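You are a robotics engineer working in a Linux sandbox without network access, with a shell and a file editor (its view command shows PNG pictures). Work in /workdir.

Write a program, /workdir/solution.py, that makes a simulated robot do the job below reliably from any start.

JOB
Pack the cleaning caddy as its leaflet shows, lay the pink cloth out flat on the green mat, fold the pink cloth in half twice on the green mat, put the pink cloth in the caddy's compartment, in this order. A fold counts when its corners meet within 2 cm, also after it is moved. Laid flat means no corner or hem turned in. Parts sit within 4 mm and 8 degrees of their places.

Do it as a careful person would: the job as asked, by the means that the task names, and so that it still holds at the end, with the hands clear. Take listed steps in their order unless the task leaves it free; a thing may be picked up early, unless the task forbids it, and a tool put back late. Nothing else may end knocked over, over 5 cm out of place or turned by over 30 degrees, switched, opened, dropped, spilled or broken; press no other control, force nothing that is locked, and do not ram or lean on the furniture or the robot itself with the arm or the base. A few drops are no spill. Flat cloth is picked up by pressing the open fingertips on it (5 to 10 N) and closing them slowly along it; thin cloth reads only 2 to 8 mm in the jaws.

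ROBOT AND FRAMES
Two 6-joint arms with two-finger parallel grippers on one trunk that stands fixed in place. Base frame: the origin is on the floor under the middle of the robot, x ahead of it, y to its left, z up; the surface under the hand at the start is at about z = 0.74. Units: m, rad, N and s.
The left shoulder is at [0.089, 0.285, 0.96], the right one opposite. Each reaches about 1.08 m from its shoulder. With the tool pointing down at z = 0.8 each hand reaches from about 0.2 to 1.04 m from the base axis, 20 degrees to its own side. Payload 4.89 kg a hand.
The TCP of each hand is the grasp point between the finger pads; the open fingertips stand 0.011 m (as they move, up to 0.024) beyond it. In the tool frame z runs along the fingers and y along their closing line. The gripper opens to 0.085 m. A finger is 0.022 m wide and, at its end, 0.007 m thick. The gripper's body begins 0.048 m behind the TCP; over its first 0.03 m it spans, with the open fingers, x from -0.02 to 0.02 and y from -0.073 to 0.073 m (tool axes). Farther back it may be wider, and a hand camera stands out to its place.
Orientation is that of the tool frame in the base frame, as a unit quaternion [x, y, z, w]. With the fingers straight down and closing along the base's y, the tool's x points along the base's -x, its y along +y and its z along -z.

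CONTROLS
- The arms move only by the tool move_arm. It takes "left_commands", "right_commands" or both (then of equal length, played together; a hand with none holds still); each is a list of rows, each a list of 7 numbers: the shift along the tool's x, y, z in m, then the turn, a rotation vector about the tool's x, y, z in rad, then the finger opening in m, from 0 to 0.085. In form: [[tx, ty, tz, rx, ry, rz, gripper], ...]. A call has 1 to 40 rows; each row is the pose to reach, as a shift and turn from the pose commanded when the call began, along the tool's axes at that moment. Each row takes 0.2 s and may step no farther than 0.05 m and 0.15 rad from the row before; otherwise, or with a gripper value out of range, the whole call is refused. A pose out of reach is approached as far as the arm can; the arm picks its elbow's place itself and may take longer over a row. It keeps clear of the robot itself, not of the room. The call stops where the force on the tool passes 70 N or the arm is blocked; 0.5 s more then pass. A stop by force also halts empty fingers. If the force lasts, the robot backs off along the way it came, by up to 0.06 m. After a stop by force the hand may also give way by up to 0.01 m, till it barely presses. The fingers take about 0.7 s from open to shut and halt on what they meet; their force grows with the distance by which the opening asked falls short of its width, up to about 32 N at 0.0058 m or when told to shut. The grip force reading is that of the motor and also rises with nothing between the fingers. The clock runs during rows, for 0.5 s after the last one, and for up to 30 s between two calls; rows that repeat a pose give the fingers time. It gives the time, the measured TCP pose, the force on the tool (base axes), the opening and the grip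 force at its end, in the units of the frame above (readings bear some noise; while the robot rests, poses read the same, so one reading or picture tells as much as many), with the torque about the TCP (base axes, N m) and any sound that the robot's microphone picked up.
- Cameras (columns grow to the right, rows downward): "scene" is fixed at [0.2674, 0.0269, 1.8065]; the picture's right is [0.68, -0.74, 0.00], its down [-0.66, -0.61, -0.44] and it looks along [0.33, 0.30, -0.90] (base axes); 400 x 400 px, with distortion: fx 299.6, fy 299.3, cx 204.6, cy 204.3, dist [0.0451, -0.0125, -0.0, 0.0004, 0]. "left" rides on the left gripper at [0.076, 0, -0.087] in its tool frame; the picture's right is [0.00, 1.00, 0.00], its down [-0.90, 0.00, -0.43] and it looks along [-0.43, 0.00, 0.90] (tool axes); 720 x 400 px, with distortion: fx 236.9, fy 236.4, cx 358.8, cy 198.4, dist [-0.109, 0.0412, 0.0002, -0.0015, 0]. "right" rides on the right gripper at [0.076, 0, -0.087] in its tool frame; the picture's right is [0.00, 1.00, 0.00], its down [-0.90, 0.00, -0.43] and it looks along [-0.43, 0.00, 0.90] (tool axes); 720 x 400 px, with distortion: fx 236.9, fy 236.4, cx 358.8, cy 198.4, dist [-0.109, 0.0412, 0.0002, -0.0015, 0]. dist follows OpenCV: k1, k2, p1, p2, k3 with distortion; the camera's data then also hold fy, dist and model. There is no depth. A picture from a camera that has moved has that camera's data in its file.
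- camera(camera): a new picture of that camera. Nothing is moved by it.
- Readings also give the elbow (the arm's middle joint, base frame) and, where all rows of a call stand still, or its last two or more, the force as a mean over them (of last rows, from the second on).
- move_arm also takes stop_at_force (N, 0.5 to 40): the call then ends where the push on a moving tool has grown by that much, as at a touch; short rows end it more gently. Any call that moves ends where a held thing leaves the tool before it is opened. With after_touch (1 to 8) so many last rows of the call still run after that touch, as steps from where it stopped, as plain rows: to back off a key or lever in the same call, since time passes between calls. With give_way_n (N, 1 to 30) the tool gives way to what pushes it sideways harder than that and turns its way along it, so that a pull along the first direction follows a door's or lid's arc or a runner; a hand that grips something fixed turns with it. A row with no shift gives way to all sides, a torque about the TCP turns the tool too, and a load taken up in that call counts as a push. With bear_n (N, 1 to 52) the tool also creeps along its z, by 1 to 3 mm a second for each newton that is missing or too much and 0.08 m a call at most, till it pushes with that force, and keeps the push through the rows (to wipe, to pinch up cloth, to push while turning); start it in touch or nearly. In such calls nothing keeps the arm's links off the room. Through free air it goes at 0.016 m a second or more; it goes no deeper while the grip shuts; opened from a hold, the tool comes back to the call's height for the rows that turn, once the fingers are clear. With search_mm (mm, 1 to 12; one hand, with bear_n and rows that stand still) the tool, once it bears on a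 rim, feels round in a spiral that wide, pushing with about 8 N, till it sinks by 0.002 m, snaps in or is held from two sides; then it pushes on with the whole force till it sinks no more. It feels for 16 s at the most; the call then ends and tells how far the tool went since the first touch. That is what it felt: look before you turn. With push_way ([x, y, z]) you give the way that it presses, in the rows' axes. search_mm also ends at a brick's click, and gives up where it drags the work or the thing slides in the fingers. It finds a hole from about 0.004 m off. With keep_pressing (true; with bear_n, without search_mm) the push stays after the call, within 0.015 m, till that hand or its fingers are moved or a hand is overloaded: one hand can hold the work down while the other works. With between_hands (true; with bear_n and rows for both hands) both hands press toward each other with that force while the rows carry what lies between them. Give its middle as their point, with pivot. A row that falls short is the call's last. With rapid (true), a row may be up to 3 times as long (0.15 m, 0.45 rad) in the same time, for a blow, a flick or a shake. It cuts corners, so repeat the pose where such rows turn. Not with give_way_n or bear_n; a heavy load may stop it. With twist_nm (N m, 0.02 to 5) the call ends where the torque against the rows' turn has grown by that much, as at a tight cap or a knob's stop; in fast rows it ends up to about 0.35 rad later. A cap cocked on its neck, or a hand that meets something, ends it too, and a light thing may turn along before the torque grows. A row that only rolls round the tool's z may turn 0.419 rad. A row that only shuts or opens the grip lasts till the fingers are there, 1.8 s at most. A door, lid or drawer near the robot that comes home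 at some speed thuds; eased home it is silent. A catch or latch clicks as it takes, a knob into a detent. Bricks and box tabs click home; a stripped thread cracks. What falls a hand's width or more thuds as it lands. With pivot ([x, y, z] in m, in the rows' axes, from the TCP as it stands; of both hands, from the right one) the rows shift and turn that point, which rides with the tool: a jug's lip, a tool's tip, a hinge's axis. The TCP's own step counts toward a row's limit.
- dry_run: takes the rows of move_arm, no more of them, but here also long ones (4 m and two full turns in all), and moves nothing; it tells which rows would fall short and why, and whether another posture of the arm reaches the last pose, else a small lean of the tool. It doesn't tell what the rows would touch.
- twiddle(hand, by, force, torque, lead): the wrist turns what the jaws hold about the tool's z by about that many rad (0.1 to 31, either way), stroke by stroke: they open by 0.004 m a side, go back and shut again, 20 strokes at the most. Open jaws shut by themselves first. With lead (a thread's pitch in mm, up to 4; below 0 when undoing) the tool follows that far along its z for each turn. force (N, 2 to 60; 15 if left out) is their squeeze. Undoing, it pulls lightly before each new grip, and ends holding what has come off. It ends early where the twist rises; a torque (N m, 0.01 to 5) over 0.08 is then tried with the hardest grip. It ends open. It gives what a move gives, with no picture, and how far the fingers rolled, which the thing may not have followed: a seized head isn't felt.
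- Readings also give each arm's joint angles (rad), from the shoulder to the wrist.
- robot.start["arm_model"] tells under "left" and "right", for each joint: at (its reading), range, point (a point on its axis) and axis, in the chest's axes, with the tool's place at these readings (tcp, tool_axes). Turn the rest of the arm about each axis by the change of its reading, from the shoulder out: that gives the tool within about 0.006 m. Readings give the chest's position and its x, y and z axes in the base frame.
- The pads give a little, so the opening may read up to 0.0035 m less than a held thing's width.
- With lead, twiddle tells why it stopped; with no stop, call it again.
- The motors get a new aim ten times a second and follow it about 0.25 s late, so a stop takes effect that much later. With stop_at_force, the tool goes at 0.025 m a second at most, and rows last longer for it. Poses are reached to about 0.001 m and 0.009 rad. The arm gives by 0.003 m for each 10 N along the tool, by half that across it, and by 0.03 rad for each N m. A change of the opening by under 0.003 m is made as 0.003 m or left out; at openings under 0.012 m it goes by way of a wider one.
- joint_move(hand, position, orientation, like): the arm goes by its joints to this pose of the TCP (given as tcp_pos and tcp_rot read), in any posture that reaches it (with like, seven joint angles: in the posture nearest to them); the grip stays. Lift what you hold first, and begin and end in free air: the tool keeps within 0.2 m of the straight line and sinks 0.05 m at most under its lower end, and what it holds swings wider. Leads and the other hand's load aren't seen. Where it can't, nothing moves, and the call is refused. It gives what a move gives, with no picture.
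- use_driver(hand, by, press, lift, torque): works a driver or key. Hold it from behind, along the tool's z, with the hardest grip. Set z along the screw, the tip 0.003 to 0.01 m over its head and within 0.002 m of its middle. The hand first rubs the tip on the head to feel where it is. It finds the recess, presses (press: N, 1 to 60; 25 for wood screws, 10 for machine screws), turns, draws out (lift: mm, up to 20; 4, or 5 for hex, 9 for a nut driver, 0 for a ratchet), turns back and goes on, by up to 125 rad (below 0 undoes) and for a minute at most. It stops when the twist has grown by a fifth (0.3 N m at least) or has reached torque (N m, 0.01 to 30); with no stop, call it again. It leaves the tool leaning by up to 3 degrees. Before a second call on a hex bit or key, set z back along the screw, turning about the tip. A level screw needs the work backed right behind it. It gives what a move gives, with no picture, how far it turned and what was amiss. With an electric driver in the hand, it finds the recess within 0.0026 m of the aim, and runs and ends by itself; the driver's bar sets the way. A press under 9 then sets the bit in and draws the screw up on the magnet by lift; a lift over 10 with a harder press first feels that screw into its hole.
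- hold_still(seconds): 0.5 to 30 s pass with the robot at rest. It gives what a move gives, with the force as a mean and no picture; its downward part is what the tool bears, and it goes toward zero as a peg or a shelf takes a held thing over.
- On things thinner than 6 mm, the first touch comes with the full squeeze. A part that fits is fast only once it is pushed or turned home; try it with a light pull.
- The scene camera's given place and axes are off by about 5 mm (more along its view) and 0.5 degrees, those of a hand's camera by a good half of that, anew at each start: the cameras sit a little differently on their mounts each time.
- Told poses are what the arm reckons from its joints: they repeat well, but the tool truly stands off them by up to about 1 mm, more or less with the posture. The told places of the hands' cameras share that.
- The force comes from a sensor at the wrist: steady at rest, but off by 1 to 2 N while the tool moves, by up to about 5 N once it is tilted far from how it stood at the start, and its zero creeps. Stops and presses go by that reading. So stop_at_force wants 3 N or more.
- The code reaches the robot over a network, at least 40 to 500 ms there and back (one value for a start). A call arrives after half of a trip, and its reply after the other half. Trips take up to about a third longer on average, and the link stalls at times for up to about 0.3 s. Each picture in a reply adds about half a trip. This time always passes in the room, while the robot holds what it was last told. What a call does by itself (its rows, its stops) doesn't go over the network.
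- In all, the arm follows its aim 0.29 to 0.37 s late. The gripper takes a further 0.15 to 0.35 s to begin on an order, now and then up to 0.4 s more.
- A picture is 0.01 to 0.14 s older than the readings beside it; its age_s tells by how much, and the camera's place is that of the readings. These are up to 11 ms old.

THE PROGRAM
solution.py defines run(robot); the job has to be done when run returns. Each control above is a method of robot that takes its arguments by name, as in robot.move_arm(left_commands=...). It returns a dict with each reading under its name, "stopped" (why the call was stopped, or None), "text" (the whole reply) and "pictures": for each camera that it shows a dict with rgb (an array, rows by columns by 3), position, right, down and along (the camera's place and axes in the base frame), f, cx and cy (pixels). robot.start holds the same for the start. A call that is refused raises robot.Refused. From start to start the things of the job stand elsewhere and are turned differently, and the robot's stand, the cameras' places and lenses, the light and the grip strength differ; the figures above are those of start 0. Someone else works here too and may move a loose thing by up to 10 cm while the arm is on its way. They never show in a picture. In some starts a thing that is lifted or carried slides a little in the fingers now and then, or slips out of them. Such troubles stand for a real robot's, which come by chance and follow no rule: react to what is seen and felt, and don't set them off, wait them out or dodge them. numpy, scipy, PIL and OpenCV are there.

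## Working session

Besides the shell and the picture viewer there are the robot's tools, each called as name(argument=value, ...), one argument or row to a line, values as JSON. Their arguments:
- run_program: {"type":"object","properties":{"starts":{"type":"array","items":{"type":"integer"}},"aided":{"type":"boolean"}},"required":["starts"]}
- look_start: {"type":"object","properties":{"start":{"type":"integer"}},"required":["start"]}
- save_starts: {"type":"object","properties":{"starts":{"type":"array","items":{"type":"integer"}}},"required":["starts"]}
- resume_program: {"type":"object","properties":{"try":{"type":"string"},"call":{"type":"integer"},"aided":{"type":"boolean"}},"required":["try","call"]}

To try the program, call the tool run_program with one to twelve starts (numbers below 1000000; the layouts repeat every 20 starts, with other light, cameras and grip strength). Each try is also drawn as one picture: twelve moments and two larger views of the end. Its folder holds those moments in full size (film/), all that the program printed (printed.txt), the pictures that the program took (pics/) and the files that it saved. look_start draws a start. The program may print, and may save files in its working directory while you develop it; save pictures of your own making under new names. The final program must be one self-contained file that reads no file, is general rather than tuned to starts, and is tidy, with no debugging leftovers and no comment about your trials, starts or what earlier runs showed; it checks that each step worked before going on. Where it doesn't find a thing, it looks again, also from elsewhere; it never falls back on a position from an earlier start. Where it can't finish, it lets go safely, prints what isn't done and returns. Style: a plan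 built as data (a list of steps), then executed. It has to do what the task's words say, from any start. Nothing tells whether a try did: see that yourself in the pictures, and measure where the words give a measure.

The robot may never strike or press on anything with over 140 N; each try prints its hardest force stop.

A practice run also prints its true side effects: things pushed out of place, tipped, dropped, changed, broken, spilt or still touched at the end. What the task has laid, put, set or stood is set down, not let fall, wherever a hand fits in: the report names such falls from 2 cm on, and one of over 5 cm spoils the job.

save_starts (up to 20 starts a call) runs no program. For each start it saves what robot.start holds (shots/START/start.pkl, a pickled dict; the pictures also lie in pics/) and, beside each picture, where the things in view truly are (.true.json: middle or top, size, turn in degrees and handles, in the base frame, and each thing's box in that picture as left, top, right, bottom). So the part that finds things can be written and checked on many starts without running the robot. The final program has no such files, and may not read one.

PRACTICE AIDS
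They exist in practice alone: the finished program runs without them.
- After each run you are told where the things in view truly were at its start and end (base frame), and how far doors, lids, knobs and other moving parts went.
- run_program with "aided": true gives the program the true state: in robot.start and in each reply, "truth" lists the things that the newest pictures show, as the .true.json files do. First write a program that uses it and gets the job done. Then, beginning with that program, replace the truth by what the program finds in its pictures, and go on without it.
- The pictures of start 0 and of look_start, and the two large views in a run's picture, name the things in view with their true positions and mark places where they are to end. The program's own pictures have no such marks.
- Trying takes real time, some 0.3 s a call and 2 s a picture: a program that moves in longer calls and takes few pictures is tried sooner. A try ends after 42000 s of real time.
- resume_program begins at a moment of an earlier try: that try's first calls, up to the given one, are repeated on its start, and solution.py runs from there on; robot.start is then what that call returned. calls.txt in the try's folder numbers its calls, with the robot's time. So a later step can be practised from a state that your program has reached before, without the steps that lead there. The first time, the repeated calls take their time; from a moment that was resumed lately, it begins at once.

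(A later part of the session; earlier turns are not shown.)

```bash
cd /workdir; ls runs | tail -32 | tr '\n' ' '; cat dev/brief.sh; grep -h drapes runs/04[456]*/log.txt; d=$(ls -d runs/*start420); grep -n "stroke\|TROUBLE\|MOVE\|flat?" $d/log.txt | cut -c1-200 | tail -30
```

```text
032_start305 032_start306 032_start307 032_start308 032_start309 032_start310 032_start311 033_start19 034_start19 035_start301 036_start301 037_start301 038_start301 039_start412 039_start413 039_start414 039_start415 039_start416 039_start417 039_start418 039_start419 039_start420 039_start422 039_start425 039_start429 040_start301 041_start301 042_start301 043_start301 044_start301 045_start301 046_start301 #!/bin/bash
for d in "$@"; do echo "=== $d"; sed -n '/== lay the cloth/,$p' $d/log.txt | grep -E 'MOVE|PINCH|span|TROUBLE|flat\?|^== ' | sed -E 's/ +flat\? sides.*stray 0.(...) area (....).*/\n s\1 a\2/; s/ +MOVE (.{4}).*/ \1/; s/ +PINCH (.)[a-z]* try (.) open 0.0(..) w 0.0(...) corner (.) ([0-9]+)mm/ \1:w\4c\5@\6/; s/TROUBLE the cloth has slipped from the fingers/SLIP/; s/ +span 0.(...) way / sp\1 /' | tr '\n' '~' | sed 's/~~/ |/g; s/~/ /g; s/w0/w/g' | tr -s ' '; echo; done
   drapes [(0.0004, 11), (0.0049, 6)]
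   drapes 0.018125000000000054
   drapes 0.0099584719073974
   drapes [(0.0004, 11), (0.0049, 6)]
   drapes 0.018125000000000054
   drapes 0.00995847190739729
   drapes [(0.0004, 11), (0.0049, 6)]
   drapes 0.018125000000000054
   drapes 0.00995847190739729
415:   MOVE spread
434:   flat? sides [0.289 0.297 0.173 0.299] stray 0.013 area 0.770 [0.071 0.132 0.182 0.019]
436:   MOVE stroke 2
437:   stroke lack 0.062 gap 0.005 [[0.797, 0.02], [0.58, -0.063]]
442:   TRUE stroked [[0.645, -0.194, 0.741], [0.735, -0.095, 0.741], [0.814, 0.166, 0.742], [0.537, 0.072, 0.741]] 01 134 23 293 03 287 12 273 02 398 13 259 open 0.79
443:   stroke lack 0.112 gap -0.023 [[0.795, -0.096], [0.629, -0.169]]
448:   flat? sides [0.289 0.287 0.191 0.301] stray 0.008 area 0.795 [0.084 0.137 0.171 0.03 ]
450:   MOVE brush 1
462:   flat? sides [0.287 0.291 0.189 0.305] stray 0.006 area 0.801 [0.082 0.126 0.172 0.024]
464:   MOVE stroke 2
465:   stroke lack 0.051 gap 0.003 [[0.815, 0.027], [0.587, -0.057]]
470:   TRUE stroked [[0.63, -0.199, 0.741], [0.729, -0.101, 0.741], [0.798, 0.173, 0.745], [0.523, 0.074, 0.741]] 01 139 23 292 03 293 12 283 02 408 13 270 open 0.81
471:   stroke lack 0.097 gap -0.102 [[0.815, -0.092], [0.63, -0.16]]
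476:   flat? sides [0.294 0.29  0.195 0.297] stray 0.006 area 0.812 [0.075 0.122 0.171 0.016]
480:   MOVE spread
504:   flat? sides [0.272 0.292 0.276 0.269] stray 0.023 area 0.874 [0.069 0.056 0.12  0.11 ]
508:   MOVE spread
527:   flat? sides [0.289 0.294 0.271 0.27 ] stray 0.015 area 0.905 [0.048 0.078 0.081 0.063]
529:   MOVE stroke 5
530:   stroke lack 0.009 gap 0.005 [[0.657, 0.164], [0.663, -0.121]]
535:   TRUE stroked [[0.804, 0.166, 0.741], [0.52, 0.161, 0.749], [0.54, -0.112, 0.773], [0.81, -0.123, 0.741]] 01 284 23 272 03 289 12 275 02 385 13 406 open 0.94
536:   stroke lack 0.028 gap 0.005 [[0.77, 0.158], [0.772, -0.108]]
541:   TRUE stroked [[0.807, 0.167, 0.741], [0.518, 0.16, 0.748], [0.542, -0.11, 0.773], [0.813, -0.125, 0.741]] 01 289 23 273 03 292 12 272 02 385 13 410 open 0.96
542:   stroke lack 0.008 gap 0.005 [[0.802, 0.025], [0.516, 0.018]]
547:   TRUE stroked [[0.807, 0.167, 0.741], [0.518, 0.161, 0.749], [0.542, -0.109, 0.774], [0.814, -0.125, 0.741]] 01 289 23 274 03 292 12 272 02 384 13 412 open 0.95
548:   stroke lack 0.013 gap 0.005 [[0.801, 0.132], [0.52, 0.134]]
553:   TRUE stroked [[0.803, 0.17, 0.741], [0.511, 0.158, 0.754], [0.542, -0.109, 0.773], [0.814, -0.123, 0.741]] 01 293 23 274 03 293 12 269 02 383 13 413 open 0.96
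554:   stroke lack 0.031 gap 0.005 [[0.798, -0.08], [0.535, -0.092]]
559:   TRUE stroked [[0.803, 0.166, 0.741], [0.514, 0.157, 0.754], [0.543, -0.112, 0.789], [0.811, -0.124, 0.741]] 01 289 23 273 03 290 12 273 02 384 13 409 open 0.94
580:TROUBLE the cloth is not to be seen whole
```

```bash
cd /workdir/dev; cat d_items.py | head -150; grep -n "log(\|show(\|film(\|note_\|record(" c_sight.py d_items.py
```

```text
# ---------------------------------------------------------------- seeing the things to pack

Item = namedtuple('Item', 'name well paint grips bands')
Item.radius = property(lambda item: max(radius for _, radius, _ in item.bands))
Item.height = property(lambda item: item.bands[-1][0])
COLOURED, PLAIN = 1, 2

# As the leaflet shows them: the well's place in the caddy, the colour (hue, spread, least saturation),
# the heights to grip at and the shape (top, radius and look of each band, from the foot up).
ITEMS = (
    Item('alcohol bottle', (0.066, 0.130), (215, 20, 0.36), (0.058,),
         ((0.008, 0.0165, PLAIN), (0.063, 0.017, COLOURED), (0.07, 0.0165, PLAIN), (0.083, 0.009, COLOURED),
          (0.098, 0.003, COLOURED))),
    Item('contact cleaner can', (0.066, 0.072), (2, 13, 0.36), (0.07, 0.085),
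         ((0.079, 0.0185, COLOURED), (0.081, 0.019, PLAIN), (0.103, 0.0163, COLOURED))),
    Item('swab tube', (0.0, 0.130), (126, 12, 0.26), (0.065, 0.08),
         ((0.005, 0.014, PLAIN), (0.073, 0.0147, COLOURED), (0.079, 0.015, PLAIN), (0.089, 0.016, COLOURED))),
    Item('flux pen', (0.0, 0.072), (50, 13, 0.36), (0.075, 0.1),
         ((0.011, 0.0085, PLAIN), (0.091, 0.0085, COLOURED), (0.118, 0.006, PLAIN))),
    Item('grease pot', (-0.066, 0.130), (268, 22, 0.2), (0.055,),
         ((0.004, 0.0205, PLAIN), (0.033, 0.0205, COLOURED), (0.039, 0.0205, PLAIN), (0.049, 0.022, COLOURED))),
    Item('solder tube', (-0.066, 0.072), (26, 11, 0.36), (0.065, 0.08),
         ((0.005, 0.0105, PLAIN), (0.071, 0.011, COLOURED), (0.077, 0.011, PLAIN), (0.086, 0.0115, COLOURED))),
)


def shape_of(item, foot, axis=UP):
    return Cylinder(foot, axis, item.radius, item.height)


class Matcher:
    """Compares the outline that an item would have in some pose with a view."""

    def __init__(self, view, item, around):
        self.view, self.item = view, item
        paint = view.paint(*item.paint)
        rims = np.concatenate(self.rims(around))
        size = np.array(paint.shape[::-1])
        margin = 0.35 * np.ptp(np.clip(rims, 0, size), axis=0).max() + 8
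        self.low = np.clip(rims.min(0) - margin, 0, size - 2).astype(int)
        high = np.clip(rims.max(0) + margin, self.low + 2, size).astype(int)
        self.zoom = int(np.clip(360 / (high - self.low).max(), 1, 6))

        def crop(layer):
            return cv2.resize(layer[self.low[1]:high[1], self.low[0]:high[0]].astype(np.float32), None, fx=self.zoom, fy=self.zoom)

        mat = (1 - paint) * view.mat()
        other = 1 - paint - mat
        self.clear, self.paint = crop(view.clear), crop(paint * view.clear)
        self.worth = {COLOURED: crop((paint - mat - 0.25 * other) * view.clear),
                      PLAIN: crop((0.4 * other - mat - 0.4 * paint) * view.clear)}

    def rims(self, shape):
        """The pixels of the lower and upper rim of each band."""
        first = unit(np.cross(shape.axis, [0.6, 0.7, 0.3]))
        angles = np.linspace(0, 2 * np.pi, 24, endpoint=False)[:, None]
        ring = np.cos(angles) * first + np.sin(angles) * np.cross(shape.axis, first)
        bottoms = (0,) + tuple(band[0] for band in self.item.bands)
        return self.view.project([np.concatenate([shape.foot + z * shape.axis + radius * ring for z in (bottom, top)])
                                  for bottom, (top, radius, _) in zip(bottoms, self.item.bands)])

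    def looks(self, shape):
        """Which band's look each pixel would show, the nearer bands drawn over the farther."""
        drawn = np.zeros(self.clear.shape, np.uint8)
        eye = (self.view.position - shape.foot) @ shape.axis
        for (top, _, look), rim in sorted(zip(self.item.bands, self.rims(shape)), key=lambda pair: -abs(eye - pair[0][0])):
            corners = np.clip(((rim - self.low + 0.5) * self.zoom - 0.5) * 16, -1e6, 1e6).astype(np.int32)
            cv2.fillConvexPoly(drawn, cv2.convexHull(corners), look, cv2.LINE_8, 4)
        return drawn

    def score(self, shape):
        drawn = self.looks(shape)
        return float(sum(worth[drawn == look].sum() for look, worth in self.worth.items())) / self.zoom ** 2

    def agreement(self, shape):
        """How well the item's colour in the view and in the drawing overlap, from 0 to 1."""
        drawn = self.looks(shape) == COLOURED
        return float(self.paint[drawn].sum() / (self.clear[drawn].sum() + self.paint[~drawn].sum() + 20 * self.zoom ** 2))


def best_pose(views, item, posed, count, step=0.008, finest=0.0003):
    """The shape posed(p) that fits the views best, after its score; p holds `count` lengths that begin at zero."""
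    matchers = [Matcher(view, item, posed(np.zeros(count))) for view in views]

    def score(p):
        return sum(matcher.score(posed(p)) for matcher in matchers)

    moves = np.array([move for move in itertools.product((-1, 0, 1), repeat=count) if 0 < np.count_nonzero(move) < 3])
    best, top = np.zeros(count), score(np.zeros(count))
    for _ in range(40):
        scores = [score(best + step * move) for move in moves]
        if max(scores) > top:
            best, top = best + step * moves[np.argmax(scores)], max(scores)
        elif step > finest:
            step /= 2
        else:
            break
    return top, posed(best)


def agreement(view, item, shape):
    return Matcher(view, item, shape).agreement(shape)


def refit(view, item, shape, step=0.008):
    """How well the item fits the view when standing near this place, and where it stands then."""
    _, fitted = best_pose([view], item, lambda p: shape_of(item, shape.foot + at(p, 0)), 2, step)
    return agreement(view, item, fitted), fitted


def patches_of(view, item):
    """The largest patches of the item's colour: each one's middle pixel, and where on the bench that is, roughly."""
    patches = cv2.morphologyEx((view.paint(*item.paint) * view.clear > 0.6).astype(np.uint8), cv2.MORPH_CLOSE, np.ones((5, 5)))
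    _, _, stats, middles = cv2.connectedComponentsWithStats(cv2.morphologyEx(patches, cv2.MORPH_OPEN, np.ones((3, 3))))
    for index in 1 + np.argsort(-stats[1:, cv2.CC_STAT_AREA])[:4]:
        xy = view.on_level(middles[index], MAT_Z + item.height / 2)[0]
        scale = view.focal[0] / np.linalg.norm(at(xy, MAT_Z + item.height / 2) - view.position)
        if stats[index, cv2.CC_STAT_AREA] > (0.009 * scale) ** 2:
            yield middles[index], xy


def spot_item(view, item, on_bench):
    """The item's shape if this view shows it standing on the mat, else None."""
    best = (0.5, None)
    for _, xy in patches_of(view, item):
        if on_bench(xy) and best[0] <= 0.75:
            best = max(best, refit(view, item, shape_of(item, at(xy, MAT_Z))), key=lambda pair: pair[0])
    return best[1]


def tumbled(item, middle, axis):
    """Shapes near this one, shifted by three lengths and tipped by two more if they are given."""
    first = unit(np.cross(axis, [0.6, 0.7, 0.3]))
    tips = np.array([first, np.cross(axis, first)]) * 2 / item.height

    def posed(p):
        tipped = unit(axis + p[3:] @ tips[:len(p) - 3])
        return shape_of(item, middle + p[:3] - tipped * item.height / 2, tipped)
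    return posed


def spot_fallen(views, item, near):
    """The item's shape, however it rests, from close views of the place `near`; None if they do not show it."""
    sights = [(view, next((pixel for pixel, xy in patches_of(view, item) if np.linalg.norm(xy - near) < 0.09), None)) for view in views]
    views, rays = [view for view, pixel in sights if pixel is not None], [view.rays(pixel)[0] for view, pixel in sights if pixel is not None]
    if len(views) < 2:
        return None
    across = [np.eye(3) - np.outer(unit(ray), unit(ray)) for ray in rays]
d_items.py:157:    log('   fits', [round(fit[0]) for fit in fits])
d_items.py:161:    log('   agreements', [round(agreement(view, item, shape), 2) for view in views])
```

```bash
cd /workdir; d=$(ls -d runs/*start420); sed -n 508,590p $d/log.txt | cut -c1-230
```

```text
   MOVE spread
#335 t=896.4 l[0.7199, -0.105, 0.7692] F[-0.4, 0.4, 1.0] w0.0395 r[0.4694, -0.0899, 0.7691] F[0.3, -0.3, 0.7] w0.0395  (8s)
#336 t=904.4 l[0.7196, -0.1049, 0.7665] F[-2.4, 1.1, 8.1] M[0.02, -0.07, 0.03] w0.0028 r[0.4713, -0.0898, 0.7655] F[1.8, -0.2, 6.3] M[0.08, -0.07, -0.02] w0.0039 bear_n=7  (61s)
   PINCH left try 0 open 0.040 w 0.0028 corner 0 27mm
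   PINCH right try 0 open 0.040 w 0.0039 corner 3 27mm
#337 t=908.4 l[0.6042, 0.1338, 1.0918] F[-0.4, 0.0, 0.2] w0.0028 r[0.6021, -0.0824, 1.0905] F[-0.5, -0.1, -0.4] w0.0020  (27s)
#338 t=910.9 l[0.6047, 0.151, 1.0918] F[-0.1, 0.0, 0.5] w0.0025 r[0.6024, -0.1004, 1.0914] F[-0.1, -0.3, 0.3] w0.0020 stop_at_force=4 STOP stopped in row 10 (right hand): the force on the tool changed by as much as was asked; the 
   span 0.252 way 1
   lay leeway 0.0168
#339 t=914.9 l[0.3842, 0.1473, 1.0445] F[-0.1, 0.0, 0.7] w0.0025 r[0.3842, -0.0966, 1.0437] F[0.1, 0.1, -0.2] w0.0020  (24s)
   HANG l [26, 248, 360, 260] r [262, 354, 241, 26] drop [3, 247, 239, 22]
#340 t=920.7 l[0.7835, 0.1491, 0.7715] F[-0.6, -0.3, 0.4] w0.0025 r[0.7838, -0.0941, 0.7712] F[-0.2, -0.4, -0.5] w0.0020  (36s)
   TRUE laid [[0.802, 0.167, 0.744], [0.521, 0.163, 0.749], [0.54, -0.111, 0.772], [0.792, -0.112, 0.741]] 01 281 23 254 03 279 12 276 02 383 13 386 open 0.86
#341 t=922.3 l[0.7836, 0.149, 0.7716] F[-0.3, -0.3, 0.5] w0.0403 r[0.784, -0.0941, 0.7716] F[-0.2, -0.3, -0.4] w0.0400  (7s)
#342 t=923.5 l[0.7836, 0.1489, 0.8414] F[-0.3, 0.6, -0.4] w0.0403 r[0.7838, -0.094, 0.8408] F[0.0, -0.2, 0.1] w0.0400  (3s)
   part [0.047]
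#343 t=927.9 l[0.6393, 0.0253, 1.1124] F[0.2, 0.5, 0.9] w0.0851 r[0.4149, -0.308, 1.0602] F[-0.2, -0.5, 0.2] w0.0851  (9s)
#344 pic left
   TRUE seen 13 [[0.802, 0.166, 0.741], [0.521, 0.163, 0.748], [0.54, -0.11, 0.773], [0.796, -0.118, 0.741]] 01 281 23 258 03 284 12 275 02 382 13 393 open 0.9
   flat? sides [0.289 0.294 0.271 0.27 ] stray 0.015 area 0.905 [0.048 0.078 0.081 0.063]
   corner depths [ 7.4 14.2  1.2  1.3]
   MOVE stroke 5
   stroke lack 0.009 gap 0.005 [[0.657, 0.164], [0.663, -0.121]]
   part [0.021]
#345 t=932.0 l[0.6564, 0.1298, 0.7723] F[-0.3, 0.2, 0.6] w0.0000 r[0.6611, -0.0835, 0.7711] F[0.2, -0.2, 0.6] w0.0000  (9s)
#346 t=934.0 l[0.6573, 0.1388, 0.7659] F[-0.5, -2.2, 2.6] M[-0.05, -0.11, 0.02] w0.0000 r[0.6628, -0.0956, 0.7649] F[0.6, 3.3, 6.5] M[0.07, 0.08, -0.02] w0.0000 bear_n=4  (12s)
#347 t=935.4 l[0.6572, 0.139, 0.7846] F[-0.3, 0.1, -0.3] w0.0000 r[0.6624, -0.0964, 0.7817] F[0.0, -0.7, -0.6] w0.0000  (10s)
   TRUE stroked [[0.804, 0.166, 0.741], [0.52, 0.161, 0.749], [0.54, -0.112, 0.773], [0.81, -0.123, 0.741]] 01 284 23 272 03 289 12 275 02 385 13 406 open 0.94
   stroke lack 0.028 gap 0.005 [[0.77, 0.158], [0.772, -0.108]]
   part [0.021]
#348 t=937.7 l[0.7706, 0.1202, 0.7725] F[-0.3, 0.1, 0.7] w0.0000 r[0.772, -0.0705, 0.7716] F[0.4, -0.3, 0.3] w0.0000  (6s)
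#349 t=939.9 l[0.7705, 0.1424, 0.766] F[-0.9, -2.1, 3.4] M[-0.06, -0.04, 0.03] w0.0000 r[0.7728, -0.091, 0.7648] F[-0.1, 3.3, 4.6] M[0.11, -0.05, 0.0] w0.0000 bear_n=4  (14s)
#350 t=941.3 l[0.7694, 0.1424, 0.7843] F[-0.1, 0.9, -0.1] w0.0000 r[0.7723, -0.0924, 0.7824] F[-0.3, -0.7, 0.2] w0.0000  (10s)
   TRUE stroked [[0.807, 0.167, 0.741], [0.518, 0.16, 0.748], [0.542, -0.11, 0.773], [0.813, -0.125, 0.741]] 01 289 23 273 03 292 12 272 02 385 13 410 open 0.96
   stroke lack 0.008 gap 0.005 [[0.802, 0.025], [0.516, 0.018]]
   part [0.01]
#351 t=944.6 l[0.7649, 0.024, 0.7715] F[-0.8, 0.3, 0.4] w0.0000 r[0.5533, 0.0191, 0.7705] F[0.0, -0.5, 0.2] w0.0000  (9s)
#352 t=946.5 l[0.7754, 0.0245, 0.7661] F[-3.9, -0.2, 6.0] M[0.01, -0.08, 0.02] w0.0000 r[0.5424, 0.0191, 0.7651] F[4.0, -0.4, 5.1] M[0.09, 0.08, 0.02] w0.0000 bear_n=4  (16s)
#353 t=948.0 l[0.7764, 0.0243, 0.7837] F[-0.6, 0.0, 0.2] w0.0000 r[0.5413, 0.0187, 0.7823] F[0.2, -0.2, -0.2] w0.0000  (12s)
   TRUE stroked [[0.807, 0.167, 0.741], [0.518, 0.161, 0.749], [0.542, -0.109, 0.774], [0.814, -0.125, 0.741]] 01 289 23 274 03 292 12 272 02 384 13 412 open 0.95
   stroke lack 0.013 gap 0.005 [[0.801, 0.132], [0.52, 0.134]]
   part [0.009]
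#354 t=950.5 l[0.7624, 0.1326, 0.7706] F[-0.2, -0.2, 1.1] w0.0000 r[0.5564, 0.1339, 0.771] F[0.3, 0.2, 0.2] w0.0000  (8s)
#355 t=952.5 l[0.7773, 0.1318, 0.7663] F[-1.2, -0.1, 0.0] M[0.0, -0.17, 0.02] w0.0000 r[0.5433, 0.134, 0.7649] F[1.2, -0.1, 6.0] M[0.05, -0.06, -0.03] w0.0000 bear_n=4  (10s)
#356 t=953.9 l[0.7771, 0.132, 0.7859] F[-0.1, 0.2, 0.1] w0.0000 r[0.543, 0.1331, 0.7816] F[0.0, -0.2, -0.5] w0.0000  (6s)
   TRUE stroked [[0.803, 0.17, 0.741], [0.511, 0.158, 0.754], [0.542, -0.109, 0.773], [0.814, -0.123, 0.741]] 01 293 23 274 03 293 12 269 02 383 13 413 open 0.96
   stroke lack 0.031 gap 0.005 [[0.798, -0.08], [0.535, -0.092]]
   part [0.011]
#357 t=957.0 l[0.762, -0.0818, 0.7716] F[-0.2, 0.4, 0.4] w0.0000 r[0.5732, -0.0907, 0.7713] F[0.0, -0.4, 0.3] w0.0000  (7s)
#358 t=959.2 l[0.7796, -0.0817, 0.766] F[-13.3, 0.8, 6.6] M[-0.09, 0.18, -0.01] w0.0000 r[0.5529, -0.0914, 0.7648] F[12.7, 0.0, 2.3] M[0.01, -0.19, -0.01] w0.0000 bear_n=4  (14s)
#359 t=960.6 l[0.7796, -0.0814, 0.7821] F[-11.0, -0.4, 0.5] w0.0000 r[0.5529, -0.0916, 0.7838] F[10.9, 0.0, -0.6] w0.0000  (11s)
   TRUE stroked [[0.803, 0.166, 0.741], [0.514, 0.157, 0.754], [0.543, -0.112, 0.789], [0.811, -0.124, 0.741]] 01 289 23 273 03 290 12 273 02 384 13 409 open 0.94
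   part [0.044]
#360 t=963.6 l[0.6372, 0.0254, 1.1131] F[-0.3, -0.2, 0.2] w0.0851 r[0.4146, -0.3066, 1.0613] F[0.2, -0.2, 0.2] w0.0851  (17s)
#361 pic left
   TRUE seen 14 [[0.234, -0.33, 0.002], [0.447, -0.264, 0.008], [0.558, -0.118, 0.011], [0.422, -0.281, 0.001]] 01 223 23 213 03 194 12 183 02 387 13 31 open 0.36
   part [0.169]
#362 t=965.6 l[0.7602, 0.025, 1.1126] F[-0.4, -0.1, 0.1] w0.0851 r[0.414, -0.3077, 1.06] F[0.1, -0.1, -0.2] w0.0851  (6s)
#363 pic left
   TRUE seen 15 [[0.234, -0.33, 0.002], [0.447, -0.264, 0.008], [0.558, -0.118, 0.011], [0.422, -0.281, 0.001]] 01 223 23 213 03 194 12 183 02 387 13 31 open 0.36
   part [0.169]
#364 t=968.1 l[0.5601, 0.0265, 1.1133] F[-0.7, 0.3, 0.6] w0.0851 r[0.4138, -0.3075, 1.0602] F[0.1, 0.0, 0.1] w0.0851  (4s)
#365 pic left
   TRUE seen 16 [[0.234, -0.33, 0.002], [0.447, -0.264, 0.008], [0.558, -0.118, 0.011], [0.422, -0.281, 0.001]] 01 223 23 213 03 194 12 183 02 387 13 31 open 0.36
   part [0.165]
#366 t=970.7 l[0.6405, 0.2453, 1.1137] F[-0.4, -0.1, 0.8] w0.0851 r[0.414, -0.3075, 1.0602] F[0.0, -0.1, 0.2] w0.0851  (5s)
#367 pic left
   TRUE seen 17 [[0.234, -0.33, 0.002], [0.447, -0.264, 0.008], [0.558, -0.118, 0.011], [0.422, -0.281, 0.001]] 01 223 23 213 03 194 12 183 02 387 13 31 open 0.36
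   part [0.154]
#368 t=973.9 l[0.638, -0.1254, 1.1103] F[0.2, 0.1, 0.0] w0.0851 r[0.4138, -0.3077, 1.0591] F[0.2, -0.3, 0.2] w0.0851  (6s)
#369 pic left
   TRUE seen 18 [[0.234, -0.33, 0.002], [0.447, -0.264, 0.008], [0.558, -0.118, 0.011], [0.422, -0.281, 0.001]] 01 223 23 213 03 194 12 183 02 387 13 31 open 0.36
TROUBLE the cloth is not to be seen whole
#370 t=975.9 l[0.6382, -0.1251, 1.1103] F[-0.4, 0.5, 0.4] w0.0400 r[0.4138, -0.3073, 1.0592] F[0.3, -0.1, 0.3] w0.0403  (3s)
#371 t=979.9 l[0.4127, 0.478, 1.0625] F[-0.4, 0.3, 0.3] w0.0851 r[0.4141, -0.3076, 1.0601] F[0.0, 0.1, 0.2] w0.0851  (9s)
#372 t=981.1 l[0.4144, 0.4788, 1.0608] F[-0.1, 0.6, 0.1] w0.0851 r[0.4141, -0.3076, 1.06] F[0.0, -0.1, -0.1] w0.0851  (3s)
```

```bash
cd /workdir; bash dev/brief.sh runs/039_* | cut -c1-1500; for d in runs/039_*; do echo $d $(grep -c . $d/log.txt) $(grep '^#' $d/log.txt | grep -o 't=[0-9.]*' | tail -1) $(grep -n '== lay the cloth' $d/log.txt | head -1) $(tail -1 $d/printed.txt | cut -c1-150); done
```

```text
=== runs/039_start412
== lay the cloth out flat | s044 a0.22 pick l:w11c3@28 l:w27c3@30 | s058 a0.46 spre l:w24c1@24 r:w41c2@47 sp266 1 | s027 a0.56 shov | s026 a0.56 spre l:w35c1@27 r:w27c2@29 sp248 -1 | s013 a0.90 stro | s008 a0.95 stro | s006 a0.97 == fold the cloth in half l:w27c0@131 r:w27c1@125 == fold the cloth in half again == put the cloth in the compartment l:w35c0@164 
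=== runs/039_start413
== lay the cloth out flat flat? sides [0.223 0.177 0.233 0.007] stray inf area 0.229 [0.448 0.457 0.532 0.545] pick l:w00c3@27 l:w36c3@26 | s035 a0.46 spre l:w00c1@28 r:w48c2@61 l:w40c1@27 sp241 -1 | s032 a0.67 spre l:w68c1@24 r:w24c0@29 sp237 1 | s016 a0.81 stro | s021 a0.84 spre l:w32c0@27 r:w28c3@25 SLIP | s046 a0.41 spre l:w28c2@5 r:w44c1@64 SLIP | s026 a0.46 spre l:w36c0@17 r:w36c3@44 sp267 1 | s020 a0.74 spre l:w40c1@27 r:w24c2@27 sp259 -1 | s050 a0.89 
=== runs/039_start414
== lay the cloth out flat flat? sides [0.176 0.569 0.256 0.278] stray inf area 0.240 [0.571 0.557 0.547 0.573] shov flat? sides [0.174 0.031 0.348 0.278] stray inf area 0.267 [0.476 0.524 0.59 0.593] pick l:w24c3@30 | s039 a0.38 spre l:w28c1@24 r:w35c0@91 SLIP | s028 a0.34 pick l:w35c1@6 | s055 a0.52 spre l:w28c1@7 r:w35c0@82 sp265 -1 | s016 a0.68 spre l:w28c2@26 r:w07c3@22 r:w32c3@22 sp258 1 | s016 a0.91 stro | s008 a0.96 brus | s006 a0.97 == fold the cloth in half l:w28c3@128 r:w28c0@130 == fold the cloth in half again == put the cloth in the compartment l:w38c2@159 
=== runs/039_start415
== lay the cloth out flat | s064 a0.23 pick r:w15c3@29 r:w28c3@33 | s091 a0.33 spre l:w28c1@28 r:w52c2@68 sp228 1 | s047 a0.74 spre l:w28c1@27 r:w41c0@17 sp243 -1 | s008 a0.92 stro | s005 a0.97 == fold the cloth in half l:w28c3@132 r:w32c0@130 == fold the cloth in half again == put the cloth in the compartment l:w69c3@162 
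=== runs/039_start416
== lay the cloth out flat | s024 a0.23 shov | s015 a0.24 pick l:w102c3@25 | s040 a0.53 spre l:w48c2@80 r:w26c3@25 sp266 -1 | s027 a0.72 spre l:w32c1@25 r:w80c0@24 SLIP | s030 a0.44 spre l:w26c2@28 r:w38c1@88 sp299 1 | s009 a0.75 spre l:w19c3@24 r:w29c0@24 l:w48c3@29 sp255 -1 | s015 a0.92 stro TROUBLE a hand has fallen short of its place == lay the cloth out flat | s011 a0.94 stro | s006 a0.98 == fold the cloth in half l:w29c1@130 r:w32c3@129 == fold the cloth in half again == put the cloth in the compartment l:w45c2@167 
=== runs/039_start417

=== runs/039_start418
== lay the cloth out flat | s029 a0.26 pick l:w19c3@25 l:w37c3@31 | s065 a0.35 spre l:w43c0@26 r:w28c3@22 sp273 -1 | s008 a0.80 stro | s007 a0.83 brus | s004 a0.83 stro | s011 a0.84 spre l:w31c2@26 r:w28c3@18 sp263 1 | s008 a0.85 stro | s011 a0.88 spre l:w03c1@27 r:w37c2@26 l:w25c1@35 sp255 1 | s009 a0.92 stro | s007 a0.98 == fold the cloth in half l:w28c2@130 r:w28c0@129 == fold the cloth in half again == put the cloth in the compartment l:w47c1@158 
=== runs/039_start419
== lay the cloth out flat | s019 a0.24 shov | s048 a0.25 pick l:w76c3@26 | s158 a0.52 spre l:w32c2@92 r:w24c3@29 sp301 -1 | s019 a0.74 spre l:w32c0@29 r:w36c3@24 sp254 1 | s014 a0.94 stro | s011 a0.98 brus | s005 a0.98 == fold the cloth in half l:w28c0@130 r:w24c1@130 == fold the cloth in half again == put the cloth in the compartment l:w41c0@160 
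=== runs/039_start420
== lay the cloth out flat | s031 a0.24 pick l:w101c1@43 | s044 a0.39 spre l:w28c2@29 r:w31c0@30 sp370 -1 TROUBLE the hands hold opposite corners | s033 a0.32 pick l:w45c0@21 | s027 a0.33 spre l:w31c2@28 r:w20c1@32 r:w76c1@32 sp219 1 | s039 a0.44 pick l:w28c2@31 | s048 a0.37 spre l:w28c2@20 r:w92c1@52 sp290 1 | s013 a0.77 stro | s008 a0.79 brus | s006 a0.80 stro | s006 a0.81 spre l:w28c2@20 r:w00c3@22 r:w48c3@29 sp250 -1 | s023 a0.87 spre l:w28c0@27 r:w39c3@27 sp252 1 | s015 a0.90 stro TROUBLE the cloth is not to be seen whole 
=== runs/039_start422
== lay the cloth out flat | s030 a0.24 shov | s033 a0.24 pick l:w92c3@27 | s036 a0.33 pick l:w40c1@6 | s036 a0.49 spre l:w84c1@17 r:w13c3@24 r:w27c3@28 sp231 -1 | s030 a0.68 spre l:w27c0@17 r:w71c3@21 sp219 1 | s010 a0.85 stro | s007 a0.90 stro | s007 a0.91 brus | s008 a0.91 spre l:w36c0@21 r:w08c1@26 r:w53c1@29 sp246 1 | s006 a0.81 stro | s006 a0.81 spre l:w21c3@29 r:w21c2@23 l:w17c3@33 r:w23c2@30 l:w27c3@39 sp253 -1 | s015 a0.88 stro | s004 a0.97 == fold the cloth in half l:w32c1@128 r:w27c3@129 == fold the cloth in half again == put the cloth in the compartment l:w40c0@166 
=== runs/039_start425
== lay the cloth out flat | s025 a0.22 shov | s020 a0.24 pick l:w29c3@23 | s042 a0.52 shov | s039 a0.54 spre l:w23c2@33 r:w21c3@23 r:w31c3@28 sp247 1 | s011 a0.68 spre l:w47c3@21 r:w29c0@24 SLIP | s025 a0.37 pick l:w36c1@17 | s043 a0.43 shov | s023 a0.49 spre l:w31c0@11 r:w36c1@12 sp233 1 | s037 a0.80 spre l:w00c3@27 r:w31c2@30 l:w08c3@33 l:w31c3@39 sp245 -1 | s028 a0.83 brus | s028 a0.84 stro | s013 a0.91 spre l:w23c1@26 r:w31c2@19 SLIP | s144 a0.53 shov | s144 a0.55 spre l:w52c1@72 r:w36c2@26 sp308 -1 | s012 a0.67 spre l:w29c0@28 r:w21c1@28 r:w23c1@31 sp241 1 TROUBLE the cloth does not come to lie flat == lay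 the cloth out flat | s018 a0.90 stro | s018 a0.91 brus | s018 a0.92 stro TROUBLE a hand has fallen short of its place 
=== runs/039_start429
== lay the cloth out flat | s041 a0.24 shov | s061 a0.25 pick l:w25c3@24 | s049 a0.45 spre l:w43c0@45 r:w40c3@24 sp267 -1 | s028 a0.59 pick l:w25c0@27 | s040 a0.40 spre l:w28c2@22 r:w15c1@47 r:w37c1@40 sp240 1 | s010 a0.60 spre l:w28c2@35 r:w31c1@47 sp269 1 | s023 a0.73 spre l:w00c3@28 r:w28c0@28 l:w00c3@34 l:w28c3@38 sp267 -1 | s023 a0.88 spre l:w28c2@30 r:w15c1@9 r:w77c1@26 sp226 1 | s014 a0.87 stro TROUBLE a hand has fallen short of its place == lay the cloth out flat | s013 a0.96 stro | s012 a0.97 brus | s028 a0.68 spre l:w28c2@27 r:w12c3@28 r:w28c3@30 sp242 -1 | s024 a0.85 stro | s025 a0.90 brus | s025 a0.90 stro | s024 a0.91 spre l:w15c1@25 r:w37c0@22 l:w40c1@27 sp263 -1 | s026 a0.78 brus | s020 a0.69 spre l:w25c2@27 r:w25c3@24 SLIP | s049 a0.42 spre l:w28c2@31 r:w25c3@34 sp253 1 | s013 a0.82 stro | s012 a0.87 brus | s013 a0.91 stro | s009 a0.91 spre l:w40c2@28 r:w09c1@26 r:w15c1@29 r:w28c1@26 sp243 1 | s016 a0.80 stro TROUBLE the cloth does not come to lie flat 
runs/039_start412 346 t=494.8 124:== lay the cloth out flat Done.
runs/039_start413 416 t=693.6 222:== lay the cloth out flat TypeError: can't multiply sequence by non-int of type 'numpy.bool'
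runs/039_start414 420 t=606.2 154:== lay the cloth out flat Done.
runs/039_start415 328 t=480.9 139:== lay the cloth out flat Done.
runs/039_start416 411 t=539.0 132:== lay the cloth out flat Done.
runs/039_start417 324 t=528.3 Not done: find room for the cloth; lay the cloth out flat; fold the cloth in half; fold the cloth in half again; put the cloth in the compartment.
runs/039_start418 462 t=660.6 164:== lay the cloth out flat Done.
runs/039_start419 402 t=582.9 168:== lay the cloth out flat Done.
runs/039_start420 583 t=981.1 307:== lay the cloth out flat Not done: lay the cloth out flat; fold the cloth in half; fold the cloth in half again; put the cloth in the compartment.
runs/039_start422 545 t=686.7 166:== lay the cloth out flat Done.
runs/039_start425 475 t=667.0 131:== lay the cloth out flat Not done: lay the cloth out flat; fold the cloth in half; fold the cloth in half again; put the cloth in the compartment.
runs/039_start429 737 t=968.6 157:== lay the cloth out flat Not done: lay the cloth out flat; fold the cloth in half; fold the cloth in half again; put the cloth in the compartment.
```

```bash
cd /workdir; d=runs/039_start417; grep -n "TEST DROP\|FALLEN\|RETRIEVE\|RAKE\|TROUBLE\|STOP\|TEXT" $d/log.txt | cut -c1-330 | head -70
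```

```text
43:#36 t=64.4 l[0.6973, 0.3802, 0.9528] F[0.5, 1.4, -0.2] w0.0308 STOP stopped in row 7 (left hand): the held thing left the tool; the commanded pose is now the measured one heard: thud (5s)
44:TROUBLE stopped in row 7 (left hand): the held thing left the tool; the commanded pose is now the measured one
60:   FALLEN contact cleaner can ([0.6242, 0.3552, 0.7638], [-0.59, 0.81, 0.0]) true {'centre': [0.625, 0.356, 0.764], 'size': [0.038, 0.038, 0.104], 'yaw': -144.0, 'tilt': 90, 'foot_top_z': [0.738, 0.79]}
61:   RETRIEVE direct
71:#57 t=104.8 l[0.6288, 0.4333, 0.9999] F[0.0, 0.2, -0.4] w0.0308 STOP stopped in row 23 (left hand): the held thing left the tool; the commanded pose is now the measured one heard: thud (16s)
72:TROUBLE stopped in row 23 (left hand): the held thing left the tool; the commanded pose is now the measured one
88:   FALLEN contact cleaner can ([0.6506, 0.4376, 0.7648], [-0.99, 0.12, 0.0]) true {'centre': [0.652, 0.438, 0.764], 'size': [0.038, 0.038, 0.104], 'yaw': -97.0, 'tilt': 90, 'foot_top_z': [0.739, 0.79]}
89:   RETRIEVE rake
90:   RAKE 0.025 0.028 [-0.12 -0.99  0.  ]
93:#72 t=137.7 l[0.6537, 0.4496, 0.7814] F[1.7, 1.5, 0.9] w0.0000 stop_at_force=3 STOP stopped in row 7 (left hand): the force on the tool changed by as much as was asked; the commanded pose now lies on the row's line, as far along as th (9s)
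108:   FALLEN contact cleaner can ([0.6462, 0.3799, 0.7634], [-1.0, 0.04, 0.0]) true {'centre': [0.646, 0.38, 0.764], 'size': [0.038, 0.038, 0.104], 'yaw': -92.0, 'tilt': 90, 'foot_top_z': [0.742, 0.786]}
109:   RETRIEVE direct
172:   TEST DROP grease pot
177:TROUBLE the grease pot has slipped from the fingers
194:   FALLEN grease pot ([0.599, 0.5608, 0.7829], [0.85, -0.24, 0.47]) true {'centre': [0.6, 0.562, 0.782], 'size': [0.044, 0.044, 0.05], 'yaw': -79.0, 'tilt': 63, 'foot_top_z': [0.743, 0.821]}
195:   RETRIEVE rake
196:   RAKE 0.028 0.031 [-0.27 -0.96  0.  ]
199:#156 t=305.7 l[0.6073, 0.5764, 0.8206] F[1.4, 2.4, 0.5] w0.0000 stop_at_force=3 STOP stopped in row 3 (left hand): the force on the tool changed by as much as was asked; the commanded pose now lies on the row's line, as far along as th (5s)
200:#157 t=308.0 l[0.6035, 0.5574, 0.8255] F[1.3, 2.9, 2.0] w0.0000 stop_at_force=10 STOP stopped in row 9 (left hand): the force on the tool changed by as much as was asked; the commanded pose now lies on the row's line, as far along as th (11s)
216:   FALLEN grease pot ([0.5981, 0.5556, 0.7825], [0.77, -0.25, 0.58]) true {'centre': [0.599, 0.557, 0.781], 'size': [0.044, 0.044, 0.05], 'yaw': -90.0, 'tilt': 55, 'foot_top_z': [0.743, 0.82]}
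217:   RETRIEVE rake
218:   RAKE 0.028 0.031 [-0.31 -0.95  0.  ]
221:#173 t=356.8 l[0.6089, 0.5703, 0.8217] F[1.0, 2.4, -0.2] w0.0000 stop_at_force=3 STOP stopped in row 3 (left hand): the force on the tool changed by as much as was asked; the commanded pose now lies on the row's line, as far along as th (6s)
222:#174 t=359.1 l[0.6035, 0.5524, 0.8257] F[1.0, 3.4, 2.9] w0.0000 stop_at_force=10 STOP stopped in row 9 (left hand): the force on the tool changed by as much as was asked; the commanded pose now lies on the row's line, as far along as th (12s)
238:   FALLEN grease pot ([0.5971, 0.5449, 0.7912], [-0.88, 0.32, 0.34]) true {'centre': [0.598, 0.552, 0.782], 'size': [0.044, 0.044, 0.05], 'yaw': -114.0, 'tilt': 61, 'foot_top_z': [0.743, 0.821]}
239:   RETRIEVE rake
240:   RAKE 0.03 0.031 [-0.34 -0.94  0.  ]
243:#190 t=406.8 l[0.6076, 0.565, 0.823] F[0.7, 1.8, 1.1] w0.0000 stop_at_force=3 STOP stopped in row 4 (left hand): the force on the tool changed by as much as was asked; the commanded pose now lies on the row's line, as far along as th (7s)
244:#191 t=409.5 l[0.6005, 0.5442, 0.8273] F[0.8, 1.6, 1.5] w0.0000 stop_at_force=10 STOP stopped in row 10 (left hand): the force on the tool changed by as much as was asked; the commanded pose now lies on the row's line, as far along as t (17s)
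260:   FALLEN grease pot ([0.5922, 0.5493, 0.7836], [0.4, -0.75, 0.52]) true {'centre': [0.594, 0.551, 0.782], 'size': [0.044, 0.044, 0.05], 'yaw': -142.0, 'tilt': 59, 'foot_top_z': [0.744, 0.819]}
261:   RETRIEVE rake
262:   RAKE 0.028 0.031 [-0.88 -0.47  0.  ]
265:#207 t=452.1 l[0.6205, 0.5482, 0.8156] F[1.4, 2.6, 0.3] w0.0000 stop_at_force=3 STOP stopped in row 3 (left hand): the force on the tool changed by as much as was asked; the commanded pose now lies on the row's line, as far along as th (8s)
281:   FALLEN grease pot ([0.5506, 0.5336, 0.7824], [-0.14, -0.72, 0.68]) true {'centre': [0.552, 0.535, 0.781], 'size': [0.044, 0.044, 0.05], 'yaw': -173.0, 'tilt': 46, 'foot_top_z': [0.742, 0.82]}
282:   RETRIEVE direct
284:   TEXT left hand out of reach, approached as far as the arm can: row 5 (row 5: the arm would meet the robot's body; short by 0.001 m and 0.087 rad)
286:TROUBLE a hand has fallen short of its place
290:#225 t=503.6 l[0.5459, 0.4317, 1.017] F[1.3, 2.0, 0.3] w0.0851 STOP stopped in row 4 (left hand): the arm was blocked (arm near the robot's body); the commanded pose is now the measured one (2s)
291:TROUBLE GIVEN UP stopped in row 4 (left hand): the arm was blocked (arm near the robot's body); the commanded pose is now the measured one
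292:#226 t=505.6 l[0.5195, 0.4478, 0.8881] F[31.0, 11.0, -18.9] w0.0808 STOP stopped in row 1 (left hand): the force on the tool passed its limit at 193 N (the readings are from after the stop); the commanded pose is now the me (4s)
293:   TEXT left hand out of reach, approached as far as the arm can: row 1 (row 1: joint 5 at its end (1 is at the shoulder); short by 0.031 m and 0.0 rad)
296:TROUBLE no clear way for the left hand
298:   TEXT left hand out of reach, approached as far as the arm can: row 1 (row 1: joint 5 at its end (1 is at the shoulder); short by 0.035 m and 0.0 rad)
301:TROUBLE the caddy is not to be seen
303:   TEXT left hand out of reach, approached as far as the arm can: row 1 (row 1: joint 5 at its end (1 is at the shoulder); short by 0.03 m and 0.0 rad)
306:TROUBLE GIVEN UP the caddy is not to be seen
308:   TEXT left hand out of reach, approached as far as the arm can: row 1 (row 1: joint 5 at its end (1 is at the shoulder); short by 0.035 m and 0.0 rad)
312:   TEXT left hand out of reach, approached as far as the arm can: row 1 (row 1: joint 5 at its end (1 is at the shoulder); short by 0.012 m and 0.0 rad)
314:TROUBLE a hand has fallen short of its place
316:   TEXT left hand out of reach, approached as far as the arm can: row 1 (row 1: joint 5 at its end (1 is at the shoulder); short by 0.015 m and 0.0 rad)
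320:#237 t=524.2 l[0.4831, 0.4242, 0.7891] F[16.1, 15.5, -50.1] w0.0504 r[0.449, -0.3002, 1.051] F[-1.1, 0.3, -0.4] w0.0851 STOP stopped in row 1 (left hand): the force on the tool passed its limit at 218 N (the readings are from after the stop); the commanded pose is now the me (7s)
321:TROUBLE stopped in row 1 (left hand): the force on the tool passed its limit at 218 N (the readings are from after the stop); the commanded pose is now the measured one
322:#238 t=525.6 l[0.4903, 0.4335, 0.7833] F[18.8, 10.1, 5.8] w0.0392 r[0.4496, -0.2999, 1.0507] F[0.5, 0.4, -0.6] w0.0399 STOP stopped in row 1 (left hand): the force on the tool passed its limit at 77 N (the readings are from after the stop); the commanded pose is now the mea (4s)
323:#239 t=526.2 l[0.4947, 0.4403, 0.7832] F[4.8, 1.7, -0.9] w0.0423 r[0.4497, -0.3004, 1.0503] F[0.5, 0.0, -0.7] w0.0399 STOP stopped in row 1 (left hand): the arm was blocked (hand on something outside); the commanded pose is now the measured one (2s)
324:#240 t=528.3 l[0.5078, 0.432, 0.8267] F[123.4, 61.3, -100.2] w0.0763 r[0.4329, -0.3076, 1.0556] F[1.1, -0.5, -0.3] w0.0851 STOP stopped in row 3 (left hand): the arm was blocked (arm near the robot's body); the commanded pose is now the measured one (4s)
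```

```bash
cd /workdir; d=runs/039_start420; grep -n "TEST DROP\|FALLEN\|RETRIEVE\|RAKE\|TROUBLE\|TEXT" $d/log.txt | cut -c1-330 | head -50; grep -l "has slipped from the fingers" runs/*/log.txt | while read f; do if ! grep -q "TEST DROP" $f; then echo $f $(grep "TROUBLE the [a-z ]* has slipped" $f | grep -v cloth | head -2); fi; done | grep TROUBLE
```

```text
98:   TEST DROP grease pot
103:TROUBLE the grease pot has slipped from the fingers
119:   FALLEN grease pot ([0.6411, 0.5707, 0.7823], [0.01, 0.94, 0.33]) true {'centre': [0.644, 0.574, 0.782], 'size': [0.044, 0.044, 0.05], 'yaw': 169.0, 'tilt': 58, 'foot_top_z': [0.744, 0.819]}
120:   RETRIEVE rake
121:   RAKE 0.028 0.031 [-1.    0.01  0.  ]
139:   FALLEN grease pot ([0.5983, 0.5747, 0.7813], [-0.12, 0.85, 0.52]) true {'centre': [0.599, 0.574, 0.782], 'size': [0.044, 0.044, 0.05], 'yaw': 175.0, 'tilt': 58, 'foot_top_z': [0.744, 0.82]}
140:   RETRIEVE rake
141:   RAKE 0.028 0.031 [-0.99 -0.14  0.  ]
159:   FALLEN grease pot ([0.5785, 0.5669, 0.7823], [-0.36, 0.45, 0.82]) true {'centre': [0.579, 0.568, 0.782], 'size': [0.044, 0.044, 0.05], 'yaw': -171.0, 'tilt': 59, 'foot_top_z': [0.743, 0.82]}
160:   RETRIEVE rake
161:   RAKE 0.028 0.031 [-0.77 -0.63  0.  ]
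180:   FALLEN grease pot ([0.5715, 0.5649, 0.7822], [-0.56, 0.59, 0.58]) true {'centre': [0.573, 0.565, 0.782], 'size': [0.044, 0.044, 0.05], 'yaw': -161.0, 'tilt': 53, 'foot_top_z': [0.742, 0.821]}
181:   RETRIEVE rake
182:   RAKE 0.028 0.031 [-0.73 -0.69  0.  ]
202:   FALLEN grease pot ([0.5695, 0.5634, 0.7826], [-0.69, 0.45, 0.57]) true {'centre': [0.571, 0.563, 0.782], 'size': [0.044, 0.044, 0.05], 'yaw': -159.0, 'tilt': 55, 'foot_top_z': [0.743, 0.821]}
203:   RETRIEVE rake
204:   RAKE 0.028 0.031 [-0.55 -0.84  0.  ]
224:   FALLEN grease pot ([0.5703, 0.559, 0.7826], [-0.78, 0.2, 0.59]) true {'centre': [0.571, 0.559, 0.781], 'size': [0.044, 0.044, 0.05], 'yaw': -153.0, 'tilt': 53, 'foot_top_z': [0.743, 0.82]}
225:   RETRIEVE rake
226:   RAKE 0.028 0.031 [-0.25 -0.97  0.  ]
233:TROUBLE the grease pot cannot be gripped for its well
250:   FALLEN grease pot ([0.5614, 0.5539, 0.7865], [0.26, -0.56, 0.78]) true {'centre': [0.57, 0.554, 0.782], 'size': [0.044, 0.044, 0.05], 'yaw': -146.0, 'tilt': 55, 'foot_top_z': [0.745, 0.819]}
251:   RETRIEVE direct
278:TROUBLE GIVEN UP the grease pot does not go into its well
339:TROUBLE the hands hold opposite corners
580:TROUBLE the cloth is not to be seen whole
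runs/022_start216/log.txt TROUBLE the solder tube has slipped from the fingers
runs/022_start222/log.txt TROUBLE the grease pot has slipped from the fingers
runs/039_start414/log.txt TROUBLE the swab tube has slipped from the fingers
```

```bash
cd /workdir; d=runs/039_start417; sed -n 276,294p $d/log.txt | cut -c1-260; grep -n "^ *22[0-6]\b" $d/calls.txt | cut -c1-400; cat dev/t30.py; ls $d | head -20
```

```text
#218 t=476.2 l[0.5287, 0.4364, 0.92] F[0.4, 0.2, 0.2] w0.0851  (23s)
#219 t=477.6 l[0.5266, 0.4562, 0.92] F[-0.1, 0.1, 0.5] w0.0851  (5s)
#220 pic left
   fits [6733, 6740, 6746, 5552, 5585, 5594]
   agreements [0.92, 0.89, 0.91]
   FALLEN grease pot ([0.5506, 0.5336, 0.7824], [-0.14, -0.72, 0.68]) true {'centre': [0.552, 0.535, 0.781], 'size': [0.044, 0.044, 0.05], 'yaw': -173.0, 'tilt': 46, 'foot_top_z': [0.742, 0.82]}
   RETRIEVE direct
#221 t=498.3 l[0.5425, 0.4303, 0.9201] F[0.8, 3.6, 0.4] w0.0584  (41s)
   TEXT left hand out of reach, approached as far as the arm can: row 5 (row 5: the arm would meet the robot's body; short by 0.001 m and 0.087 rad)
#222 t=500.0 l[0.5455, 0.4301, 0.9203] F[1.5, 2.2, 1.1] w0.0584  (3s)
TROUBLE a hand has fallen short of its place
#223 t=501.4 l[0.545, 0.4305, 0.9202] F[1.6, 2.0, 1.1] w0.0703  (2s)
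#224 t=502.3 l[0.5451, 0.4304, 0.9498] F[1.4, 1.7, 0.8] w0.0703  (2s)
== pack the grease pot
#225 t=503.6 l[0.5459, 0.4317, 1.017] F[1.3, 2.0, 0.3] w0.0851 STOP stopped in row 4 (left hand): the arm was blocked (arm near the robot's body); the commanded pose is now the measured one (2s)
TROUBLE GIVEN UP stopped in row 4 (left hand): the arm was blocked (arm near the robot's body); the commanded pose is now the measured one
#226 t=505.6 l[0.5195, 0.4478, 0.8881] F[31.0, 11.0, -18.9] w0.0808 STOP stopped in row 1 (left hand): the force on the tool passed its limit at 193 N (the readings are from after the stop); the commanded pose is now the me (4s)
   TEXT left hand out of reach, approached as far as the arm can: row 1 (row 1: joint 5 at its end (1 is at the shoulder); short by 0.031 m and 0.0 rad)
#227 t=507.2 l[0.507, 0.4378, 0.8798] F[17.8, 2.9, -9.1] w0.0851  (3s)
220:220 477.6 s camera
221:221 498.3 s move_arm
222:222 500.0 s move_arm
223:223 501.4 s move_arm
224:224 502.3 s move_arm
225:225 503.6 s move_arm
226:226 505.6 s move_arm
import sys; sys.path.insert(0,'/workdir/dev')
import t15; from t15 import *
t15.log=lambda *a: out.append(' '.join(map(str,a)).strip())
t15.note_lifted=lambda *a: None
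rng=np.random.default_rng(int(sys.argv[1])); out=[]
L=[(0,0),(-.05,-.05),(0,.05),(.1,.1),(.1,.05),(.05,.05),(-.05,.1),(-.1,-.05),(0,-.05),(-.1,.1),(-.05,0),(-.1,.05)]
def make(ox,oy,k):
    bench=setup_at(Fake([0.5,0.3,1.1]),ox,oy)
    for it in ITEMS[k:]: del bench.room.things[it.name]
    return bench
if sys.argv[2]=='rest':
    for ox,oy in L:
        row=[]
        for k,item in enumerate(ITEMS):
            bench=make(ox,oy,k); bench.room.things[item.name]=resting_places(bench,item)[int(sys.argv[1])]; g=choose_grasp(bench,item,bench.seat_of(item),0.0)
            row.append('-' if g is None else '%.2f/%d'%(np.arccos(-g.turn.apply(UP)[2]),1000*room_for(bench.rig,bench.room,'left',Held.tcp_for(type('H',(),dict(foot=g.turn.inv().apply(bench.room.things[item.name].foot-g.position)))(),bench.seat_of(item).foot,Caddy.FLOOR_Z,g.end_turn),g.end_turn,g.opening-0.006,skip=[item.name])[0]))
        print(ox,oy,row)
    sys.exit()
for n in range(int(sys.argv[2])):
    ox,oy=L[rng.integers(12)]; k=rng.integers(6); item=ITEMS[k]; bench=make(ox,oy,k); out.clear()
    while True:
        axis=at(heading(rng.uniform(-np.pi,np.pi)),0); xy=np.array([rng.uniform(0.48,0.81)+ox,rng.uniform(0.2,0.63)+oy])
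        for z in (MAT_Z,Caddy.FLOOR_Z,Caddy.RIM_Z):
            pts=at(xy,z+item.radius)+np.linspace(-.5,.5,7)[:,None]*item.height*axis
            ok=bench.room.clearance(pts[None],np.full(7,item.radius))[0]>-0.0005
            if z==Caddy.FLOOR_Z: ok&=np.abs(bench.caddy.own(xy)-Caddy.COMPARTMENT).max()<0.1
            if z==MAT_Z: ok&=(np.abs(bench.caddy.own(xy))-Caddy.HALF).max()>0
            if z==Caddy.RIM_Z: ok&=abs(bench.caddy.own(xy)[0])<0.1 and 0.04<bench.caddy.own(xy)[1]<0.16
            if ok: break
        if ok: break
    shape=shape_of(item,pts[0],axis)
    if n%10==9: shape=shape_of(item,at((0.53+ox,xy[1]),MAT_Z+item.height),-UP); z=0
    bench.room.things[item.name]=shape; t=time.time()
    peeks=sum(room_for(bench.rig,bench.room,'left',at(shape.middle[:2]+s,zz),down(y,p),OPEN).min()>-0.002 for s,zz,y,p in PEEKS)
    d=choose_grasp(bench,item,bench.seat_of(item),-0.002); g=d or next(filter(None,(choose_grasp(bench,item,q,-0.002) for q in resting_places(bench,item))),None)
    try:
        if g:
            travel(bench.rig,bench.room,'left',g.position+g.rise,g.turn,g.opening); bench.rig.go('left',g.position,g.turn)
            if d:
                held=take(bench,item,g); travel(bench.rig,bench.room,'left',held.tcp_for(bench.caddy.place(item.well),MAT_Z+0.14,g.end_turn),g.end_turn,load=held.balls)
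            else: lay_ready(bench,item,g)
        else: rake(bench,item)
        bench.look=lambda: 1
        if not any(bench.views(bench.corner,LOOKOUTS)): out.append('NO LOOKOUT')
    except Trouble as e: out.append('TROUBLE %s'%e)
    print((ox,oy),item.name[:7],(shape.middle[:2]-[ox,oy]).round(2),z,'h%.1f'%angle_of(axis),'peeks',peeks,'direct' if d else 'relay' if g else 'rake',*out,'%.0fs'%(time.time()-t))
calls.txt
film
film.png
log.txt
pics
printed.txt
solution.py
```

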